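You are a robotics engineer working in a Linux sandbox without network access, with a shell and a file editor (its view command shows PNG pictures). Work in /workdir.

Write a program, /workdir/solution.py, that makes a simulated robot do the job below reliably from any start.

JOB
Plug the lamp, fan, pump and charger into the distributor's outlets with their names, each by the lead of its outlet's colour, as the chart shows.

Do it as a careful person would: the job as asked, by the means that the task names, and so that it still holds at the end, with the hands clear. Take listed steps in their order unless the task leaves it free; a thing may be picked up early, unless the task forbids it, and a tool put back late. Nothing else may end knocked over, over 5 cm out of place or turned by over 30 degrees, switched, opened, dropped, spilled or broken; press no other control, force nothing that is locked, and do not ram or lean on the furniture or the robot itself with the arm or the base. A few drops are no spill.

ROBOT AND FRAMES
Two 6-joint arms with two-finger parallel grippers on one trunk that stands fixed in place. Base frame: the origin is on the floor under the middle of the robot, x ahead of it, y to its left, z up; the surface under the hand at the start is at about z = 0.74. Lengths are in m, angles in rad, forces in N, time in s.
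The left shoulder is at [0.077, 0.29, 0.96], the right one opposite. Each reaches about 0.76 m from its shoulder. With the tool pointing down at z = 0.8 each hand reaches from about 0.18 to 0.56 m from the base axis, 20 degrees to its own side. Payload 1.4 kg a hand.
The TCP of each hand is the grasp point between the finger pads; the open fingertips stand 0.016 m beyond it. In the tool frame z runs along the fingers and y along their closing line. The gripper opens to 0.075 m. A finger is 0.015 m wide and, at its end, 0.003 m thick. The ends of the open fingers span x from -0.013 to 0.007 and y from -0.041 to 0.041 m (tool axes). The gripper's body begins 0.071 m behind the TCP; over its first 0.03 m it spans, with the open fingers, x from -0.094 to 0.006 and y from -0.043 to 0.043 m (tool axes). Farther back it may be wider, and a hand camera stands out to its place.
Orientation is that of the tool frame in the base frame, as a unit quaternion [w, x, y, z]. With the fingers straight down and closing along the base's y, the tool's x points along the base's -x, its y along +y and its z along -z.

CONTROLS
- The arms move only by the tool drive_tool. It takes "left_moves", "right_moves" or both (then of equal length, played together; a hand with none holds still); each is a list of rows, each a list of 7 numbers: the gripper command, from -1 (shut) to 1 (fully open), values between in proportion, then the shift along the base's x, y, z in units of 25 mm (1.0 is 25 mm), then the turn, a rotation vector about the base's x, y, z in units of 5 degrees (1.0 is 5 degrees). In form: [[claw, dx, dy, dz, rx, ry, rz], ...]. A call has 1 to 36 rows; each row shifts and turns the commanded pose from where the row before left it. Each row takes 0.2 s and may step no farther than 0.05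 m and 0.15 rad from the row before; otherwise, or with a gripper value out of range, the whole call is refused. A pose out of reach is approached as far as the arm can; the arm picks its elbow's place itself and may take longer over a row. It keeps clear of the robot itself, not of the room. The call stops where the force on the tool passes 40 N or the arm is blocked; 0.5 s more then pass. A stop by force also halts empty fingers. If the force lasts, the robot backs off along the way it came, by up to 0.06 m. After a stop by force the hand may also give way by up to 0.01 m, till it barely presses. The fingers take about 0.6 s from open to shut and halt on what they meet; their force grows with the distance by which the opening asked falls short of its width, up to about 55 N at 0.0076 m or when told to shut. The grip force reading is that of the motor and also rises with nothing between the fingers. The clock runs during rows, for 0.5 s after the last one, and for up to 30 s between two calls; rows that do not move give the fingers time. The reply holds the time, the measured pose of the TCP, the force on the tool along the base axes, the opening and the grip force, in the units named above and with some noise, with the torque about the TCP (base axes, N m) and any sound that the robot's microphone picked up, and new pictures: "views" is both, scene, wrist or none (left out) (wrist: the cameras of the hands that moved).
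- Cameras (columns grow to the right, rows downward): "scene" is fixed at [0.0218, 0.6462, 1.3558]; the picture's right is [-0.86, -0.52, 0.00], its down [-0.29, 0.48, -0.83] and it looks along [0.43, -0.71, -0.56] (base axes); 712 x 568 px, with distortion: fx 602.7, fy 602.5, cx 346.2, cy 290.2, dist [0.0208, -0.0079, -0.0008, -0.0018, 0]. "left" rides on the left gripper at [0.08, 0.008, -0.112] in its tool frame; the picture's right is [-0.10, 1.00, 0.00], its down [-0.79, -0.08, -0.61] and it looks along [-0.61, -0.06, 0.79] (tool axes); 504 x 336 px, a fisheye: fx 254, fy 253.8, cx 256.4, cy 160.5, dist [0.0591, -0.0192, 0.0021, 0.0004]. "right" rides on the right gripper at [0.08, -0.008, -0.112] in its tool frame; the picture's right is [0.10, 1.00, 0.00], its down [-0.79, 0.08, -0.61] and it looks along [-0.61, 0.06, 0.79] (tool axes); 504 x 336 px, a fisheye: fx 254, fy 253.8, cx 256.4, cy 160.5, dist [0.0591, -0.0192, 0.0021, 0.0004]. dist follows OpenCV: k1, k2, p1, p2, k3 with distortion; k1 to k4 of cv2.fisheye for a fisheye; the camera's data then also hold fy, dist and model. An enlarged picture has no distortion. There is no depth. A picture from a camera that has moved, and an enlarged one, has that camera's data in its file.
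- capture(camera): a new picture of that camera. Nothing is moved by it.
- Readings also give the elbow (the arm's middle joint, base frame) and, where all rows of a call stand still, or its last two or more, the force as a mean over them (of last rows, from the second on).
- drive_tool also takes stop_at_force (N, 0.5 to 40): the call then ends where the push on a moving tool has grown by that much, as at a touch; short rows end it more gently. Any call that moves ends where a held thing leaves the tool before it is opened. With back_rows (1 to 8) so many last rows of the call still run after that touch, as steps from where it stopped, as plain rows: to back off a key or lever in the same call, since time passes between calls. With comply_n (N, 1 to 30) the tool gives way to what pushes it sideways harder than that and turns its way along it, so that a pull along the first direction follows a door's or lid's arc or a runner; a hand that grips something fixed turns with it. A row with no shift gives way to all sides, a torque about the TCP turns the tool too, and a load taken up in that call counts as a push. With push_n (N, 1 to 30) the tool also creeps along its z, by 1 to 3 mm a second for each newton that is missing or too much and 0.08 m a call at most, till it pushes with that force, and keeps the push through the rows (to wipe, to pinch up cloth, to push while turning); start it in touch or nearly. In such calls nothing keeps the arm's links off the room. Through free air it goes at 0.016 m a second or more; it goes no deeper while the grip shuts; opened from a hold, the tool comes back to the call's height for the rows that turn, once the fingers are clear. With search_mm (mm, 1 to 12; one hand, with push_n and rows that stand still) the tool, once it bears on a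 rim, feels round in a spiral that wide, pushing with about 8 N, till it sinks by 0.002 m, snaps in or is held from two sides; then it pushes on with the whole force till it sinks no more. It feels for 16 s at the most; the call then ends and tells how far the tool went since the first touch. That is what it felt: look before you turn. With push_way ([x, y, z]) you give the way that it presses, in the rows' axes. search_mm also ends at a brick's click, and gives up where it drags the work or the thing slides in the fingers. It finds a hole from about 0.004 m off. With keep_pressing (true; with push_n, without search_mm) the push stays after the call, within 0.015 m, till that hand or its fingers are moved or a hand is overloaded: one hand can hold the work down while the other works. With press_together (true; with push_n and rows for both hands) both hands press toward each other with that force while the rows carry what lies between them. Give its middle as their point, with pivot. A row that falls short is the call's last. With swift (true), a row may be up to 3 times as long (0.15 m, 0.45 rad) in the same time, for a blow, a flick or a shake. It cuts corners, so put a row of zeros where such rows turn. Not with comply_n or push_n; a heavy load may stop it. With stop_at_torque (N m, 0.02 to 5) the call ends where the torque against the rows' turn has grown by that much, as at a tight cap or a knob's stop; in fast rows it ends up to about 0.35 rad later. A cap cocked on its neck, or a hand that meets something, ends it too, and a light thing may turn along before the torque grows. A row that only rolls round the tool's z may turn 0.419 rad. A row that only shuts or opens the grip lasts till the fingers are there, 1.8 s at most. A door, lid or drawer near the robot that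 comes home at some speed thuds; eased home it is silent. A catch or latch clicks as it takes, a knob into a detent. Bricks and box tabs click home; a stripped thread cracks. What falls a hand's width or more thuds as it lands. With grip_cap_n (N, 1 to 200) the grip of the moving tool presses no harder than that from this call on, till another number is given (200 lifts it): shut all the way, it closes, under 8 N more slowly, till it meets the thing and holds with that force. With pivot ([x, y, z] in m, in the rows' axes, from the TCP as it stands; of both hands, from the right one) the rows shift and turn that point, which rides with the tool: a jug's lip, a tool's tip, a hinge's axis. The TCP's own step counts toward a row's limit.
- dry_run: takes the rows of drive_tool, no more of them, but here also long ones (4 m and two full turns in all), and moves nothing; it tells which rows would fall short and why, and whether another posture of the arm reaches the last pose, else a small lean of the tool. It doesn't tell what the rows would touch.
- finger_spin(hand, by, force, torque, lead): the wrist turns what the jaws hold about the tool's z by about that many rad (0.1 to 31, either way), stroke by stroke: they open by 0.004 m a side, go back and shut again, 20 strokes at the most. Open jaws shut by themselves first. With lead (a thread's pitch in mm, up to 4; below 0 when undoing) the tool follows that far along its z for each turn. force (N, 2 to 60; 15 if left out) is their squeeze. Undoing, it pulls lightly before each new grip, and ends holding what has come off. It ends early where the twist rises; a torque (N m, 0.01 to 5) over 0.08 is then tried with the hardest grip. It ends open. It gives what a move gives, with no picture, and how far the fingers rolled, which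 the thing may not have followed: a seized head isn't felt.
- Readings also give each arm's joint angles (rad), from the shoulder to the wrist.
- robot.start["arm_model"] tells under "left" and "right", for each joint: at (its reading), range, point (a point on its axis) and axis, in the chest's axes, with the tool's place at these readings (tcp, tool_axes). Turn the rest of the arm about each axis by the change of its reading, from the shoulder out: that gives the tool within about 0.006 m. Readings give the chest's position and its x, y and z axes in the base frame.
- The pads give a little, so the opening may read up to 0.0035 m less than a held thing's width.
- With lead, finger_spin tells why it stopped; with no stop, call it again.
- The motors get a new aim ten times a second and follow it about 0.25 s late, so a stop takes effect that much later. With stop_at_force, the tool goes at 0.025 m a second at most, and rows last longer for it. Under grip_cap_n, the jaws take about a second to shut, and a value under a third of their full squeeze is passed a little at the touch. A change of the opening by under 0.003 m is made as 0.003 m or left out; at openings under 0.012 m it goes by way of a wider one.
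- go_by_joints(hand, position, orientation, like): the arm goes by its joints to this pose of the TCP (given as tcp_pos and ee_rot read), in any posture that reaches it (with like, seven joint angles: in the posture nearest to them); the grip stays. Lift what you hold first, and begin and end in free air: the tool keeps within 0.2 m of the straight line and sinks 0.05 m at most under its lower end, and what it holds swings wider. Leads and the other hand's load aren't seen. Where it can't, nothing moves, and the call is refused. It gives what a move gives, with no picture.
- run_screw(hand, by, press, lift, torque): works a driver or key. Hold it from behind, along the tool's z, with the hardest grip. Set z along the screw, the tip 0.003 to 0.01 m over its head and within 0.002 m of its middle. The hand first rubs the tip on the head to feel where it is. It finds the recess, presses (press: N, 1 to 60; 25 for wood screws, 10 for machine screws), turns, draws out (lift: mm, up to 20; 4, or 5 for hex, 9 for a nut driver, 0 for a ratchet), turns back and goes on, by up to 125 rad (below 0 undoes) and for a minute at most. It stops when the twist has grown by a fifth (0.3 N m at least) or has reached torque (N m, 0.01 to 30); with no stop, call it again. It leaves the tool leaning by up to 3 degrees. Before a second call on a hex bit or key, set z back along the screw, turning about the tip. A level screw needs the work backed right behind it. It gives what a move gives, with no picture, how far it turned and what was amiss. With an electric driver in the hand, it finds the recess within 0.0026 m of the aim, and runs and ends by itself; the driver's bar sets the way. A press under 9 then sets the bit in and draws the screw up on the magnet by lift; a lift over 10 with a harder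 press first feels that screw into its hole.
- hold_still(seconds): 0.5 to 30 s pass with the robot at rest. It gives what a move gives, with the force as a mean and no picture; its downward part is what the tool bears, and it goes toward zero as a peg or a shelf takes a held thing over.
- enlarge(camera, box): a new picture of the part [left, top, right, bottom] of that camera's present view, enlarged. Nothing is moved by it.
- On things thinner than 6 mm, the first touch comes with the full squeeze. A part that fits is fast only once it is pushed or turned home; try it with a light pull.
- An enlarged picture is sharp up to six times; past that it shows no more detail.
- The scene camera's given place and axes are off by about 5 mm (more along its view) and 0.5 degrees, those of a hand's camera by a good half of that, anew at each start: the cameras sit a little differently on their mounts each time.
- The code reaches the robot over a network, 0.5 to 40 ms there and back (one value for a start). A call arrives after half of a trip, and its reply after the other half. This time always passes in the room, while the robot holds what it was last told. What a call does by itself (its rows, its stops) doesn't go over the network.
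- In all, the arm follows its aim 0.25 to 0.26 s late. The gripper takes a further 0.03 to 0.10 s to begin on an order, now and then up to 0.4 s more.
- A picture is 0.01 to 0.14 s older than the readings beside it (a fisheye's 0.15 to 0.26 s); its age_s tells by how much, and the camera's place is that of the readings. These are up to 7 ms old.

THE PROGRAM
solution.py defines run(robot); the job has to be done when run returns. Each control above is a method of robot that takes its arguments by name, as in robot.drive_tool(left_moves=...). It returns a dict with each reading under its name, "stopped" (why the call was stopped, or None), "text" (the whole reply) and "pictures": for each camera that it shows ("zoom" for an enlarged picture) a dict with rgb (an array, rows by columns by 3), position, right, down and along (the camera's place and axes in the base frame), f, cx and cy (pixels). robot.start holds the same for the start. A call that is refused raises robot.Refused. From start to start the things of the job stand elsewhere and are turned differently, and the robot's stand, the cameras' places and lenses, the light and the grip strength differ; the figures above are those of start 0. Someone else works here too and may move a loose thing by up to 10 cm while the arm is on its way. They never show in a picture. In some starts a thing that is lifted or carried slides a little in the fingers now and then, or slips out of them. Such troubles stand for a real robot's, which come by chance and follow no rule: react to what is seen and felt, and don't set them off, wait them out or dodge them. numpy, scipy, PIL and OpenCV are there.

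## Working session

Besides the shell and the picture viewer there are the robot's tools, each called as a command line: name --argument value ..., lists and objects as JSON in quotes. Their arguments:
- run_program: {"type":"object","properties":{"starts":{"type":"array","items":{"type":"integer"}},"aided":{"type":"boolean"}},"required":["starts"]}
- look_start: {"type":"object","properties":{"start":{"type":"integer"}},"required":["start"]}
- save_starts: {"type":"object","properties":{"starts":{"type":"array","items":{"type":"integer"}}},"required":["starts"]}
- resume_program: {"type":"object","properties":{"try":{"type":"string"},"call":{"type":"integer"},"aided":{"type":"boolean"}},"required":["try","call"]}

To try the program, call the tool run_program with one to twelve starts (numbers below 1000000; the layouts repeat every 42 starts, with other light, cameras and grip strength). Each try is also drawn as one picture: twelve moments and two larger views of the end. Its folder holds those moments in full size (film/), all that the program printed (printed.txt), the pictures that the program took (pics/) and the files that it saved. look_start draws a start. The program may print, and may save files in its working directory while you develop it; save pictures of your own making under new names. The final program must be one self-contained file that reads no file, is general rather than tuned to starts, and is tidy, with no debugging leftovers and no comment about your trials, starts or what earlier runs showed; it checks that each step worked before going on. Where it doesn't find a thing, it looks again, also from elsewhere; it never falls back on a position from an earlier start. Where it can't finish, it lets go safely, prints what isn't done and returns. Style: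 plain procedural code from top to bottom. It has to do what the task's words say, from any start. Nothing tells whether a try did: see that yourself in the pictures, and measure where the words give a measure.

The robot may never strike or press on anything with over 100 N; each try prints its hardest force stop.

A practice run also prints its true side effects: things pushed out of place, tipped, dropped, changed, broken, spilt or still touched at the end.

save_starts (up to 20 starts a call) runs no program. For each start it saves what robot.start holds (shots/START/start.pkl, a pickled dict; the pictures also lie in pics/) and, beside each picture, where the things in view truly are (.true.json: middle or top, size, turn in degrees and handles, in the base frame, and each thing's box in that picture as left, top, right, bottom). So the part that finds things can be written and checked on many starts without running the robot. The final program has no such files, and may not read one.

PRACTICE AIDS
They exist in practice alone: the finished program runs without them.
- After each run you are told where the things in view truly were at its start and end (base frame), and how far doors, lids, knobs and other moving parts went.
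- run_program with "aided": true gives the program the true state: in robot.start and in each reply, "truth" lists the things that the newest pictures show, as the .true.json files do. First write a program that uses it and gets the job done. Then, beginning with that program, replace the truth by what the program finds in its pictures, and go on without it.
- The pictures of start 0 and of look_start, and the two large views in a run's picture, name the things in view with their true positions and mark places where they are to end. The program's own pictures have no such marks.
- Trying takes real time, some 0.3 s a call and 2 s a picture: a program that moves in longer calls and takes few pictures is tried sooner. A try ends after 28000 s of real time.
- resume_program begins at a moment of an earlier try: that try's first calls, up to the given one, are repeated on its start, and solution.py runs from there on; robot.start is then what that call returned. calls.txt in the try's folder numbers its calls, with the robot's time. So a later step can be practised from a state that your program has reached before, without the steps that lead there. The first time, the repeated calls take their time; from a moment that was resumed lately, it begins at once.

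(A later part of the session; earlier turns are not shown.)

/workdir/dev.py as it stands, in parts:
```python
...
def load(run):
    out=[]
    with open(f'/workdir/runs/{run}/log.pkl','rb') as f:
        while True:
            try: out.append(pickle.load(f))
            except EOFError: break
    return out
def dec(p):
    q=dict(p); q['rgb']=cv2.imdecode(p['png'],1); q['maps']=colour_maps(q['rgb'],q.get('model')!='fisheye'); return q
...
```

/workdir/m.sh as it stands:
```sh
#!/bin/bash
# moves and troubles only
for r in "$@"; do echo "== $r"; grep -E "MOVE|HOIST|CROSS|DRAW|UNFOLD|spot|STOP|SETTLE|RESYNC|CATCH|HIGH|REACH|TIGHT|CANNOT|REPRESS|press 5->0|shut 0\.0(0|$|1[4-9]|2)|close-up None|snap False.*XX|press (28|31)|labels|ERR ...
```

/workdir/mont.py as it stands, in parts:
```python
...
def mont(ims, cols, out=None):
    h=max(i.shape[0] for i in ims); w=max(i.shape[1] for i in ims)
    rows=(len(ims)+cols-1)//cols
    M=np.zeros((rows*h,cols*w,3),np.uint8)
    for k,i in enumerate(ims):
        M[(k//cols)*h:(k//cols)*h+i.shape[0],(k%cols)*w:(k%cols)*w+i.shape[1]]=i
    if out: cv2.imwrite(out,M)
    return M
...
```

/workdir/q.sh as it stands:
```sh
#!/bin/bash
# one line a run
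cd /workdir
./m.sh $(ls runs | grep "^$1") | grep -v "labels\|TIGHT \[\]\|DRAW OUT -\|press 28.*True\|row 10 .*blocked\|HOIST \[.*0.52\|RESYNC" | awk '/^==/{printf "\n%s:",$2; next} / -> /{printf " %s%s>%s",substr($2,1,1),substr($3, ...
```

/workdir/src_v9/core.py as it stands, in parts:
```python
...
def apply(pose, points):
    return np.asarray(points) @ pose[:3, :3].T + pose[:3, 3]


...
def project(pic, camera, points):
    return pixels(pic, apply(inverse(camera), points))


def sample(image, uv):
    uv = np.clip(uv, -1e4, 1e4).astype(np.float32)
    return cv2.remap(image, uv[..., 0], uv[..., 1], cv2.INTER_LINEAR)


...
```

```bash
cd /workdir; ./q.sh 035 600; grep -v "score\|locate\|near\|press" runs/035_start91/log.txt | awk '$1>480' | cut -c1-170 | head -90
```

```text
035_start70: [39.8 Xgreen/blue Xblue/green] lg>-0.06 lg>0.17 lb>-0.17 [213.7 shut 0.0] lb>-0.17 lb>0.02 ry>0.06 ly>0.29 rr>-0.02 rr>-0.29
035_start81: [40.3 Xyellow/red Xred/yellow] lg>-0.06 lg>0.17 [195.6 Xyellow/red] rb>-0.17 rb>0.02 [337.1 Xyellow/red] ry>0.06 [373.6 HOIST [-0.1 0.35 0.47] 1.4 0] ly>0.29 lr>-0.02 rr>-0.29
035_start82: [40.1 Xyellow/red Xred/yellow] rr>-0.02 rr>-0.29 lg>-0.06 lg>0.17 lb>-0.17 [400.6 press 5->0] rb>0.02 ry>0.06 [528.3 shut 0.0] ry>0.06 ly>0.29
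035_start86: rr>-0.02 rr>-0.29 rb>-0.17 rb>0.02 lg>-0.06 rgU>-0.06 [493.8 HOIST [-0.1 0.3 0.47] 1.4 0] lg>0.17 ly>0.06 ly>0.29 [804.0 REPRESS] [822.2 REPRESS]
035_start87: [40.9 Xred/yellow] lg>-0.06 [63.6 close-up None] lg>0.17 [95.4 close-up None] lg>None [150.3 shut 0.0] lg>None [196.1 shut 0.0016] [198.1 spot (-110,-60,7.0 h0)] [237.1 Xyellow/red Xred/yellow CROS] rg>-0.06 lg>0.17 rb>-0.17 rb>0.02 ry>0.06 [569.3 HOIST [-0.1 0.35 0.47] 1.4 0] ly>0.29 rr>-0.02 rr>-0.29
035_start88: lg>-0.06 lg>0.17 rr>-0.02 rr>-0.29 lb>-0.17 [401.8 press 28.0->4.0] [405.7 press 31.0->4.0] rb>0.02 [500.8 press 5->0] ry>0.06 [612.7 press 5->0] ly>0.29
035_start89: [41.1 Xyellow/red Xred/yellow] rr>-0.02 rr>-0.29 rb>-0.17 rb>0.02 lg>-0.06 lg>0.17 ry>0.06 [550.4 AX[0.28 0. 0. 0.24 0.01]] [550.4 CANNOT insert False] [553.5 spot (-110,240,7.0 h0)] lgU>0.17 ly>0.06 ly>0.29
035_start91: [38.8 Xyellow/green Xgreen/yellow] rr>-0.02 rr>-0.29 [180.5 Xyellow/green Xgreen/yellow] lg>-0.06 lg>None [277.9 spot (-110,180,7.0 h45)] lg>0.17 ry>0.06 [421.2 CATCH UP right [ 0.113 -0.041 0.047 -0] [422.7 spot (-140,150,7.0 h0)] [433.3 CATCH UP right [-0.173 0.125 0.026 0.0] [450.7 Xyellow/blue] ly>0.29 ly>0.06 [528.1 close-up None] ry>0.06 [550.6 close-up None] ly>0.06 [577.4 close-up None] lyU>0.29 ly>0.06 [729.7 close-up None] ry>0.06 ly>0.06 [816.6 close-up None] ly>0.06 [854.8 close-up None] [878.3 REPRESS] ry>None ry>0.06 lyU>0.29 ly>0.06 [193.0 close-up None]
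035_start93: lg>-0.06 lg>0.17 lb>-0.17 rb>0.02 ry>0.06 ly>0.29 rr>-0.02 rr>-0.29
035_start95: [41.1 Xyellow/green Xgreen/yellow] rg>-0.06 rg>0.17 rr>-0.02 rr>-0.29 rb>-0.17 rb>0.02 ry>0.06 ly>0.29 [631.9 press 5->0] [668.7 REPRESS]
035_start96: [57.0 Xyellow/blue Xgreen/blue CROS] rr>-0.02 rr>-0.29 [204.5 Xyellow/blue Xgreen/blue CRO] lg>-0.06 lg>0.17 rb>-0.17 rb>0.02 ly>0.06 [535.4 close-up None] ry>0.06 [580.1 CATCH UP right [-0.086 -0.33 0.148 0.0] [581.4 REACH right hand out of reach, approac] [584.8 CATCH UP right [ 0.397 0.08 -0.47 -0.1] [592.5 STOP right row 18 (right hand): the ar] [592.5 UNFOLD right] [600.8 STOP right row 3 (right hand): the arm] [600.8 UNFOLD right] [621.0 UNFOLD right] ry>0.06 [636.1 STOP right row 3 (right hand): the arm] [642.9 STOP right row 12 (right hand): the ar] [642.9 UNFOLD right] [6
035_start97: [41.0 Xyellow/red Xred/yellow] rr>-0.02 rr>-0.29 rg>-0.06 [225.6 REACH right hand out of reach, approac] [254.9 press 5->0] rg>0.17 rb>-0.17 rb>0.02 [455.9 REACH right hand out of reach, approac] [455.9 CATCH UP right [ 0.207 -0.21 1.833 0.0] [456.6 REACH right hand out of reach, approac] rb>0.02 ry>0.06 ly>0.29

Not done: the yellow lead is not fully plugged into its outlet.
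Not done: the blue lead is not fully plugged into its outlet.
Not done: the blue lead is not fully plugged into its device.
 483.6    held (-75.8,288.5,37.6 h-0.4 p0.7) share 0.89 change [ 0.4 -0.1 -0.3  0.8  0.1 -0.3] TRUE [0.406, 0.299, 0.779] yaw -90.0 tilt 90
 506.4    socket 0.29 (-15.9,289.7,36.4 h0.2 p-2.1) share 0.95 fill 1.00 TRUE [0.469, 0.3, 0.776] yaw -90.0 tilt 89
 515.9 survey b(-0.123,0.294,65,0.92,1.00) b(-0.162,0.314,75,0.91,1.00) y(-0.099,-0.040,-49,0.62,0.84)
 524.0 MOVE left yellow (-98.6,-40.5,6.8 h-48.9 p0.8) -> 0.06 style [0.0, 0.45, 0.0, -0.008] roll 0 cost 1.55
 528.1    close-up None TRUE [0.382, -0.034, 0.755] yaw 179.0 tilt 63
 544.0 survey b(-0.163,0.315,77,0.91,1.00) b(-0.124,0.295,66,0.86,1.00) y(-0.102,-0.043,-30,0.58,0.63)
 544.0 MOVE right yellow (-101.6,-43.2,7.5 h-29.6 p-2.4) -> 0.06 style [0.0, 0.55, 0.0, -0.008] roll 0 cost 3.58
 550.6    close-up None TRUE [0.382, -0.034, 0.755] yaw 179.0 tilt 63
 568.3 survey b(-0.123,0.293,65,0.87,1.00) b(-0.163,0.313,76,0.86,1.00) y(-0.101,-0.037,-47,0.53,1.00)
 568.3 MOVE left yellow (-101.2,-37.3,7.3 h-47.5 p-0.2) -> 0.06 style [0.0, 0.45, 0.0, -0.008] roll 0 cost 3.41
 577.4    close-up None TRUE [0.382, -0.034, 0.755] yaw 179.0 tilt 63
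 591.0 survey b(-0.162,0.315,76,0.89,1.00) b(-0.123,0.295,64,0.88,1.00) y(0.007,0.532,-179,0.37,0.83)
 602.8 survey b(-0.162,0.314,76,0.93,1.00) b(-0.123,0.294,64,0.92,1.00) y(-0.100,-0.041,-47,0.60,0.82)
 619.8 survey b(-0.162,0.314,76,0.93,1.00) b(-0.123,0.294,64,0.92,1.00) y(-0.028,-0.399,172,0.22,0.94)
 634.1 MOVE left yellow-UNPLUG (-100.0,290.0,7.0 h0.0 p0.0) -> 0.29 style [0.0, 0.45, 0.0, -0.008] roll 0 cost 3.52
 636.8    socket 0.29 (-16.3,289.4,36.8 h0.1 p-2.5) share 0.95 fill 1.00 TRUE [0.469, 0.3, 0.776] yaw -90.0 tilt 89
 642.9    down miss [ 0.5 -1.5  0.3]
 644.4    shut 0.0129
 648.6    HOIST [-0.1   0.29  0.52] 0.8 0
 658.9    HOIST [-0.1  -0.07  0.52] 0.8 -0.5
 681.3    held (-78.5,291.2,37.1 h0.3 p-2.2) share 0.77 change [ 0.1  2.2  0.2  0.7 -0.6 -0.1] TRUE [0.407, 0.301, 0.777] yaw -90.0 tilt 89
 703.0    socket 0.29 (-15.7,290.2,35.7 h-0.4 p0.4) share 0.97 fill 1.00 TRUE [0.469, 0.3, 0.776] yaw -90.0 tilt 91
 713.0 survey b(-0.160,0.312,84,0.90,1.00) b(-0.134,0.315,86,0.89,1.00) y(-0.120,-0.003,-128,0.70,1.00)
 722.8 MOVE left yellow (-119.8,-3.3,8.2 h-127.9 p8.0) -> 0.06 style [0.0, 0.45, 0.0, -0.008] roll 0 cost 0.43
 729.7    close-up None TRUE [0.339, -0.047, 0.758] yaw 96.0 tilt 48
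 746.1 survey b(-0.135,0.316,87,0.84,1.00) b(-0.161,0.313,86,0.83,1.00) y(-0.027,-0.399,173,0.24,0.93)
 763.9 survey b(-0.161,0.311,85,0.91,1.00) b(-0.134,0.314,88,0.84,1.00) y(-0.139,-0.034,76,0.55,0.98)
 781.3 MOVE right yellow (-138.5,-33.6,7.0 h76.4 p1.9) -> 0.06 style [0.0, 0.55, 0.0, -0.008] roll 0 cost 1.50
 785.0    close-up (-141.1,-42.0,9.0 h-119.4 p-6.5) fit 0.40 TRUE [0.339, -0.047, 0.758] yaw 96.0 tilt 48
 785.0    grip swept 0.1 opening 0.03 higher 0
 803.4 survey b(-0.161,0.312,86,0.87,1.00) b(-0.134,0.314,87,0.79,1.00) y(-0.143,-0.049,-109,0.56,0.97)
 803.4 MOVE left yellow (-143.4,-48.6,7.1 h-108.6 p-2.0) -> 0.06 style [0.0, 0.45, 0.0, -0.008] roll 0 cost 0.88
 816.6    close-up None TRUE [0.339, -0.047, 0.758] yaw 96.0 tilt 48
 835.7 survey b(-0.134,0.316,86,0.95,1.00) b(-0.160,0.313,84,0.87,1.00) y(-0.141,-0.064,-168,0.61,0.82)
 847.4 MOVE left yellow (-140.7,-64.3,6.5 h-167.7 p0.8) -> 0.06 style [0.2, 0.45, 0.0, -0.008] roll 0 cost 3.66
 854.8    close-up None TRUE [0.339, -0.047, 0.758] yaw 96.0 tilt 48
 872.2    socket -0.29 (-16.4,-288.2,36.1 h-2.7 p-0.3) share 0.96 fill 1.00 TRUE [0.468, -0.279, 0.776] yaw -93.0 tilt 90
 875.2    socket -0.17 (-16.0,-170.0,36.0 h0.0 p0.0) share 0.00 fill 0.00 TRUE [0.35, 0.324, 0.747] yaw -2.0 tilt 90
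 878.3    socket -0.06 (-17.2,-58.8,36.3 h-3.2 p-0.4) share 0.68 fill 1.00 TRUE [0.467, -0.049, 0.776] yaw -93.0 tilt 89
 878.3    REPRESS
 887.8    down miss [-0.4  0.7  0.2]
 889.3    shut 0.0129
 897.1    socket -0.06 (-16.3,-60.1,36.7 h0.2 p-1.6) share 0.56 fill 1.00 TRUE [0.469, -0.05, 0.776] yaw -90.0 tilt 89
 899.7    socket -0.02 (-16.1,-19.9,36.2 h-0.2 p-0.3) share 0.66 fill 1.00 TRUE [0.468, -0.01, 0.776] yaw -90.0 tilt 90
 908.3    socket 0.02 (-8.9,20.0,36.8 h-0.0 p-1.7) share 0.12 fill 0.26 TRUE [0.35, 0.324, 0.747] yaw -2.0 tilt 90
 910.7    socket 0.06 (-8.9,59.3,36.9 h1.6 p-1.9) share 0.10 fill 0.30 TRUE [0.34, -0.049, 0.758] yaw 99.0 tilt 48
 913.7    socket 0.17 (-15.4,169.9,36.4 h0.9 p-1.2) share 0.97 fill 1.00 TRUE [0.468, 0.18, 0.776] yaw -89.0 tilt 89
 917.0    socket 0.29 (-16.4,290.7,35.7 h-0.4 p0.3) share 0.95 fill 1.00 TRUE [0.469, 0.3, 0.776] yaw -90.0 tilt 91
 926.7 survey b(-0.160,0.312,84,0.87,1.00) b(-0.135,0.314,87,0.65,1.00) y(-0.139,-0.069,-177,0.58,0.90)
 926.7 MOVE right yellow (-138.9,-69.3,6.4 h-177.2 p0.2) -> None style [3.142, 0.45, 0.0, 0.0] roll None cost 5.01
 938.4    close-up (-145.3,-58.0,19.0 h-134.4 p-39.9) fit 0.55 TRUE [0.34, -0.049, 0.758] yaw 99.0 tilt 48
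 938.4    grip swept 0.0 opening 0.021 higher True
 955.0 survey b(-0.161,0.313,87,0.78,1.00) b(-0.134,0.316,88,0.77,1.00) y(-0.028,-0.399,173,0.22,0.93)
 973.7 survey b(-0.134,0.314,88,0.86,1.00) b(-0.160,0.311,85,0.85,1.00) y(-0.138,-0.035,72,0.51,0.99)
 973.7 MOVE right yellow (-137.9,-35.3,7.3 h72.3 p0.5) -> 0.06 style [0.0, 0.55, 0.0, -0.008] roll 0 cost 4.79
 992.6    close-up (-146.1,-66.3,27.5 h-120.2 p2.2) fit 0.46 TRUE [0.34, -0.049, 0.758] yaw 99.0 tilt 48
 992.6    grip swept 0.0 opening 0.03 higher True
1010.9 survey b(-0.134,0.314,87,0.99,1.00) b(-0.161,0.311,86,0.82,1.00) y(0.006,0.516,-179,0.34,0.64)
1027.9 survey b(-0.134,0.314,87,0.99,1.00) b(-0.160,0.313,84,0.95,1.00) y(-0.046,-0.399,-26,0.35,0.98)
1049.5 survey b(-0.134,0.314,87,0.99,1.00) b(-0.160,0.313,84,0.95,1.00) y(-0.046,-0.399,-26,0.35,0.98)
1049.5 MOVE left yellow-UNPLUG (-100.0,290.0,7.0 h0.0 p0.0) -> 0.29 style [0.0, 0.45, 0.0, -0.008] roll 0 cost 3.52
1074.7    socket 0.29 (-16.4,291.0,35.7 h-0.4 p0.5) share 0.96 fill 1.00 TRUE [0.469, 0.3, 0.776] yaw -90.0 tilt 91
1080.2    down miss [ 1.1 -0.4 -0.6]
1081.8    shut 0.0129
1086.2    HOIST [-0.1   0.29  0.52] 0.8 0
1096.4    HOIST [-0.1  -0.07  0.52] 0.8 -0.5
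1118.9    held (-76.7,292.4,37.8 h0.1 p-0.7) share 0.73 change [ 0.2  1.2  0.1  0.3  0.6 -0.8] TRUE [0.408, 0.303, 0.778] yaw -90.0 tilt 90
1140.1    STOP left: stopped in row 10 (left hand): the arm was blocked; the commanded pose is now the measured one
1146.4    socket 0.29 (-16.9,290.0,35.7 h0.4 p0.2) share 0.96 fill 1.00 TRUE [0.468, 0.3, 0.776] yaw -90.0 tilt 91
1157.5 survey b(-0.134,0.315,86,0.92,1.00) b(-0.162,0.313,74,0.84,1.00) y(-0.115,-0.048,112,0.52,1.00)
1171.2 survey b(-0.162,0.312,74,0.91,1.00) b(-0.134,0.315,86,0.92,1.00) y(-0.112,0.007,-144,0.45,0.97)
1171.2 MOVE left yellow (-111.8,6.8,7.5 h-144.0 p0.2) -> 0.06 style [0.0, 0.35, 0.0, -0.008] roll 0 cost 4.42
1193.0    close-up None TRUE [0.348, -0.014, 0.794] yaw 59.0 tilt 21
```

```bash
cd /workdir && f() { grep -v "score\|locate\|near\|press" runs/035_start$1/log.txt | awk -v a=$2 -v b=$3 '$1>a&&$1<b' | cut -c1-250; echo; }; f 96 530 720; f 97 195 230; f 97 425 480; f 91 385 440
```

```text
 535.4    close-up None TRUE [0.459, -0.187, 0.747] yaw 171.0 tilt 90
 554.8 survey y(-0.039,-0.398,-0,0.23,1.00) y(-0.050,-0.198,18,0.25,0.62)
 568.5 survey y(-0.039,-0.410,98,0.62,0.98) y(-0.075,-0.197,-104,0.60,1.00)
 575.9 MOVE right yellow (-38.9,-410.5,7.1 h97.7 p0.1) -> 0.06 style [-0.2, 0.45, 0.0, -0.008] roll 0.4 cost 3.85
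 580.1    CATCH UP right [-0.086 -0.33   0.148  0.076 -0.022 -0.01 ] []
 581.4    REACH right hand out of reach, approached as far as the arm can: row 4 (row 4: joint 6 at its end (1 is at the shoulder); short by 0.02 m and 0.105 rad)
 581.4    RESYNC right [-0.207 -0.627  0.264  0.142 -0.048 -0.006]
 584.8    CATCH UP right [ 0.397  0.08  -0.47  -0.122  0.041  0.004] []
 587.1    RESYNC right [ 0.4    0.063 -0.478 -0.122  0.041  0.007]
 592.5    STOP right: stopped in row 18 (right hand): the arm was blocked (forearm on something outside); the commanded pose is now the measured one
 592.5    UNFOLD right
 597.3 survey y(-0.075,-0.197,-100,0.44,1.00) y(0.003,-0.406,142,0.28,0.97)
 600.8    STOP right: stopped in row 3 (right hand): the arm was blocked (forearm on something outside); the commanded pose is now the measured one
 600.8    UNFOLD right
 611.7 survey y(-0.075,-0.197,-100,0.44,1.00) y(0.003,-0.406,142,0.28,0.97)
 621.0    STOP right: stopped in row 10 (right hand): the arm was blocked (forearm on something outside); the commanded pose is now the measured one
 621.0    UNFOLD right
 625.7 survey y(-0.075,-0.197,-100,0.44,1.00) y(0.003,-0.406,142,0.28,0.97)
 635.1 MOVE right yellow (-75.1,-196.6,6.5 h-100.2 p1.3) -> 0.06 style [0.2, 0.45, 0.3, -0.008] roll 0.4 cost 6.18
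 636.1    STOP right: stopped in row 3 (right hand): the arm was blocked (forearm on something outside); the commanded pose is now the measured one
 642.9    STOP right: stopped in row 12 (right hand): the arm was blocked (forearm on something outside); the commanded pose is now the measured one
 642.9    UNFOLD right
 647.9 survey y(-0.049,-0.194,29,0.21,0.58) y(-0.036,-0.406,3,0.38,0.82)
 657.9 survey y(-0.070,-0.209,-25,0.31,1.00) y(-0.033,-0.404,-1,0.30,0.96)
 669.5    STOP right: stopped in row 13 (right hand): the arm was blocked; the commanded pose is now the measured one
 669.5    UNFOLD right
 674.9 survey y(-0.070,-0.209,-25,0.31,1.00) y(-0.027,-0.400,172,0.24,0.92)
 691.2 MOVE right yellow (-71.0,-168.0,7.0 h75.0 p0.0) -> None style [0.0, 0.45, 0.0, -0.008] roll None cost -2.24
 692.8    STOP right: stopped in row 5 (right hand): the arm was blocked; the commanded pose is now the measured one
 693.7    STOP right: stopped in row 2 (right hand): the arm was blocked; the commanded pose is now the measured one
 697.6 survey y(0.041,0.524,-5,0.37,0.76) y(0.007,0.523,179,0.37,0.74)
 705.9    RESYNC right [-0.016 -0.013 -0.076 -0.007 -0.012  0.006]
 709.4 survey y(0.005,0.534,-176,0.42,0.89) y(0.038,0.529,-2,0.42,0.78)
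 709.4    RESYNC right [ 0.011  0.016  0.076  0.008  0.014 -0.008]

 197.3 survey y(-0.066,-0.264,-56,0.92,1.00) b(-0.209,0.191,91,0.86,1.00) y(-0.031,-0.234,-40,0.92,1.00) b(-0.164,0.192,90,0.78,1.00) g(-0.057,0.267,79,0.77,1.00) g(-0.102,0.273,81,0.73,1.00)
 206.6 MOVE right green (-57.3,266.6,5.9 h79.0 p-3.2) -> -0.06 style [-0.2, 0.55, 0.0, -0.008] roll 0 cost 0.69
 211.3    close-up (-51.0,278.0,14.1 h82.5 p4.2) fit 0.81 TRUE [0.427, 0.176, 0.747] yaw -8.0 tilt 90
 211.3    grip swept 0.0 opening 0.036 higher 0
 215.5    close-up (-50.4,281.2,10.0 h79.4 p-1.6) fit 0.55 TRUE [0.427, 0.176, 0.747] yaw -8.0 tilt 90
 215.5    grip swept 0.0 opening 0.036 higher 0
 222.1    down miss [-0.2  0.5 -3.5]
 223.7    shut 0.013
 225.6    REACH right hand out of reach, approached as far as the arm can: row 7 (row 7: the arm is stretched; short by 0.011 m and 0.0 rad)

 435.5    socket -0.17 (-14.9,-170.0,35.6 h-0.1 p1.7) share 0.99 fill 1.00 TRUE [0.469, -0.26, 0.776] yaw -90.0 tilt 90
 445.0 survey y(-0.065,-0.264,-55,0.96,1.00) b(-0.205,0.162,99,0.89,1.00) y(-0.032,-0.233,-41,0.88,1.00)
 454.1 MOVE right blue (-204.9,161.9,6.7 h99.2 p0.8) -> 0.02 style [0.0, 0.45, 0.0, -0.008] roll 0 cost 0.14
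 455.9    REACH right hand out of reach, approached as far as the arm can: row 6 (row 6: the arm would meet the robot's body; short by 0.006 m and 0.035 rad)
 455.9    CATCH UP right [ 0.207 -0.21   1.833  0.076  0.367 -0.109] ["right hand out of reach, approached as far as the arm can: row 6 (row 6: the arm would meet the robot's body; short by 0.006 m and 0.035 rad)"]
 456.6    REACH right hand out of reach, approached as far as the arm can: row 1 (row 1: the arm would meet the robot's body; short by 0.02 m and 0.087 rad)
 456.6    RESYNC right [-0.286  0.292 -2.537  0.152  0.734 -0.218]
 466.5 survey y(-0.031,-0.233,-41,0.79,1.00) y(-0.065,-0.266,-56,0.76,1.00) b(-0.050,-0.185,-56,0.25,0.43)

 386.9    close-up (-42.4,-163.8,5.8 h-82.8 p-4.0) fit 0.80 TRUE [0.442, -0.151, 0.747] yaw -173.0 tilt 90
 386.9    grip swept 0.0 opening 0.03 higher 0
 396.5    down miss [-0.2  0.4 -3.4]
 398.0    shut 0.0129
 400.3    HOIST [-0.1   -0.163  0.52 ] 0.8 0
 410.5    HOIST [-0.1   0.27  0.52] 1.4 0.5
 421.2    CATCH UP right [ 0.113 -0.041  0.047 -0.016  0.     0.037] []
 422.7    spot (-140.0,150.0,7.0 h0.0 p0.0)
 422.7    RESYNC right [ 0.187 -0.074  0.075 -0.028 -0.004  0.062]
 433.3    CATCH UP right [-0.173  0.125  0.026  0.026  0.003 -0.067] []
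```

```bash
cd /workdir && rm -f v/*.png; ls runs/035_start91/*.jpg; cat mont.py; python3 - <<'EOF'
import cv2,glob,numpy as np
fs=sorted(glob.glob('runs/035_start91/hoist*.jpg'))[:4]
ims=[cv2.imread(f) for f in fs]
cv2.imwrite('v/a.png',np.vstack([np.hstack(ims[:2]),np.hstack(ims[2:4])]))
EOF
python3 - <<'EOF'
import json,glob
f=glob.glob('/workdir/shots/12/pics/*scene*.true.json')+glob.glob('/workdir/shots/12/*scene*.true.json')
print(f)
d=json.load(open(f[0]))
for t in (d if isinstance(d,list) else d.get('things',d)): 
    if 'plug' not in t['name'] and 'lead' not in t['name']: print(t)
EOF
```

```text
runs/035_start91/hoist_0410.jpg
runs/035_start91/hoist_0422.jpg
runs/035_start91/hoist_0658.jpg
runs/035_start91/hoist_0668.jpg
runs/035_start91/hoist_1096.jpg
runs/035_start91/hoist_1105.jpg
import sys, cv2, numpy as np
def mont(ims, cols, out=None):
    h=max(i.shape[0] for i in ims); w=max(i.shape[1] for i in ims)
    rows=(len(ims)+cols-1)//cols
    M=np.zeros((rows*h,cols*w,3),np.uint8)
    for k,i in enumerate(ims):
        M[(k//cols)*h:(k//cols)*h+i.shape[0],(k%cols)*w:(k%cols)*w+i.shape[1]]=i
    if out: cv2.imwrite(out,M)
    return M
if __name__=='__main__':
    mont([cv2.imread(f) for f in sys.argv[3:]], int(sys.argv[2]), sys.argv[1])
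['/workdir/shots/12/pics/000_scene.true.json']
```

View /workdir/v/a.png

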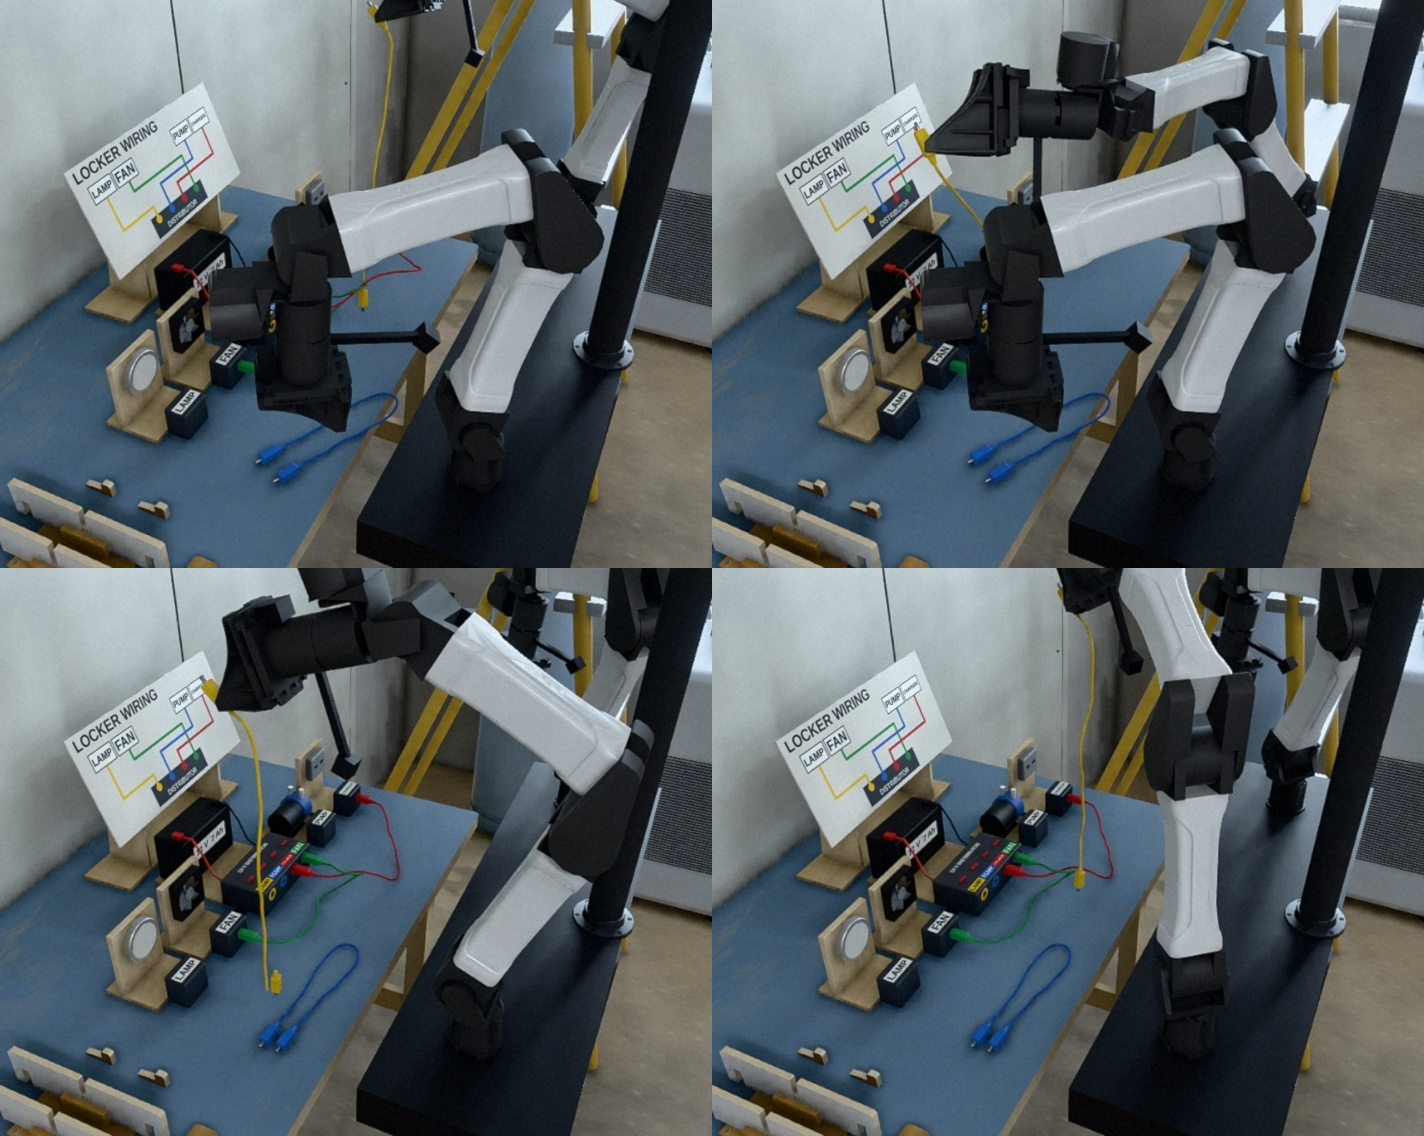

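```bash
cd /workdir && rm -f v/*.png; cat > t40.py <<'EOF'
import dev,sys
from dev import *
ims=[]
for run,t in (('035_start96',568.5),('035_start96',597.3),('035_start91',619.8),('035_start96',697.6)):
    L=[e for e in load(run) if e['time']<=t+0.05 and len(e['pics'])==1 and e['pics'][0].get('model')=='fisheye'][-2:]
    for e in L:
        p=dec(e['pics'][0])
        xs,ys=np.meshgrid(np.arange(0.2,-0.3,-0.002),np.arange(0.62,-0.55,-0.002),indexing='ij')
        im=sample(p['rgb'],project(p,p['camera'],np.stack([xs,ys,0*xs],-1)))[...,::-1].copy()
        for y in (-0.4,-0.35,0.45,0.5): cv2.line(im,(int((0.62-y)/0.002),0),(int((0.62-y)/0.002),250),(255,0,255),1)
        ims.append(im)
mont(ims,2,'v/a.png')
EOF
python3 t40.py; python3 - <<'EOF'
import json
d=json.load(open('/workdir/shots/12/pics/000_scene.true.json'))
print(type(d), list(d)[:10] if isinstance(d,dict) else '')
for t in (d if isinstance(d,list) else [x for v in d.values() if isinstance(v,list) for x in v]):
    if isinstance(t,dict) and 'plug' not in t['name'] and 'lead' not in t['name']: print(t)
import pickle
L=pickle.load(open('/workdir/layouts.pkl','rb')); print(type(L), str(L)[:600])
EOF
```

```text
<class 'dict'> ['time_s', 'things']
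<class 'dict'> {0: (array([[ 0.99756405,  0.06975647,  0.        , -0.46783657],
       [-0.06975647,  0.99756405,  0.        ,  0.01868013],
       [ 0.        ,  0.        ,  1.        , -0.74      ],
       [ 0.        ,  0.        ,  0.        ,  1.        ]]), [('yellow', array([[-7.06948402e-17,  1.00000000e+00,  0.00000000e+00,
        -9.45861955e-02],
       [-1.00000000e+00, -6.79140099e-17,  0.00000000e+00,
        -3.06147761e-01],
       [ 0.00000000e+00,  0.00000000e+00,  1.00000000e+00,
         7.00000000e-03],
       [ 0.00000000e+00,  0.00000000e+00,  0.00000000e+00,
         1.00000000e+00
```

View /workdir/v/a.png

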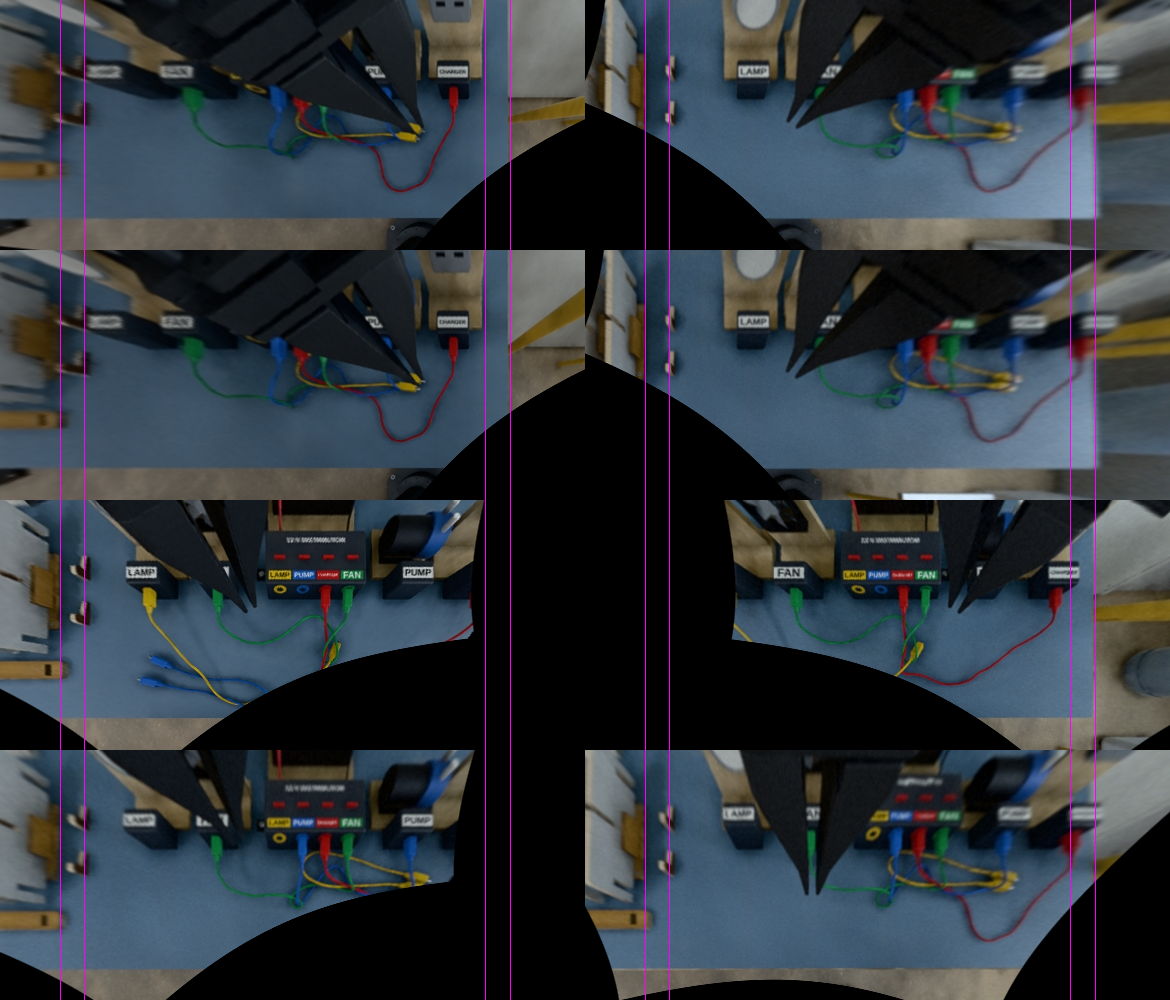

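```bash
cd /workdir && cat > t41.py <<'EOF'
import dev,sys
from dev import *
seen={}
for e in load('035_start96'):
    for t in e['truth'] or []:
        if 'plug' not in t['name'] and 'lead' not in t['name']: seen.setdefault(t['name'],(e['time'],t))
for k,v in seen.items(): print(v)
L=pickle.load(open('layouts.pkl','rb'))
P=np.array([p[:3,3] for k,v in L.items() for c,p in v[1]])
print(P.min(0),P.max(0)); print(np.sort(P[:,1])[:8],np.sort(P[:,1])[-8:])
e=[e for e in load('035_start96') if e['time']<600 and e['time']>575]
for x in e: print(x['time'], np.round(apply(x['bench'],x['reply']['right_tcp_pos']),3), np.round(apply(x['bench'],x['reply']['right_elbow']),3), x['reply']['right_joint angles'])
EOF
python3 t41.py; grep -n " 57[5-9]\.\| 58[0-9]\." runs/035_start96/calls.txt | cut -c1-150 | head
```

```text
(5.3, {'name': 'step ladder', 'centre': [0.387, -0.714, 0.957], 'size': [0.521, 0.891, 1.933], 'yaw': -90.0, 'tilt': 1, 'foot_top_z': [-0.015, 1.929]})
(5.3, {'name': 'walnut wedge', 'centre': [0.507, 0.455, 0.751], 'size': [0.046, 0.009, 0.022], 'yaw': 0.0, 'tilt': 0, 'foot_top_z': [0.74, 0.762]})
(12.5, {'name': 'oak guard rail', 'centre': [0.395, 0.62, 0.744], 'size': [0.254, 0.034, 0.009], 'yaw': -90.0, 'tilt': 0, 'foot_top_z': [0.74, 0.749]})
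(12.5, {'name': 'white shelf strip', 'centre': [0.55, 0.53, 0.776], 'size': [0.244, 0.009, 0.06], 'yaw': 0.0, 'tilt': 0, 'foot_top_z': [0.746, 0.806]})
(16.3, {'name': 'wiring chart', 'centre': [0.845, -0.008, 0.887], 'size': [0.42, 0.107, 0.295], 'yaw': -89.0, 'tilt': 0, 'foot_top_z': [0.74, 1.035]})
[-0.23510368 -0.358       0.007     ] [0.05654608 0.485      0.012     ]
[-0.358      -0.35574647 -0.353      -0.35221624 -0.35213281 -0.34577767
 -0.344      -0.343     ] [0.389      0.391      0.393      0.397      0.39933929 0.402
 0.463      0.485     ]
587.1 [-0.124 -0.276  0.194] [-0.321 -0.279  0.444] [0.188, 0.557, 0.0, 1.312, 1.353, 1.614, -0.525]
597.3 [-0.315 -0.386  0.24 ] [-0.521 -0.286  0.475] [-0.424, -0.257, 0.0, 2.037, 1.274, 1.587, 0.007]
328:328 575.9 s drive_tool
329:329 576.0 s dry_run
330:330 580.1 s drive_tool
331:331 581.4 s drive_tool
332:332 584.8 s drive_tool
333:333 587.1 s drive_tool
334:334 587.1 s capture
```

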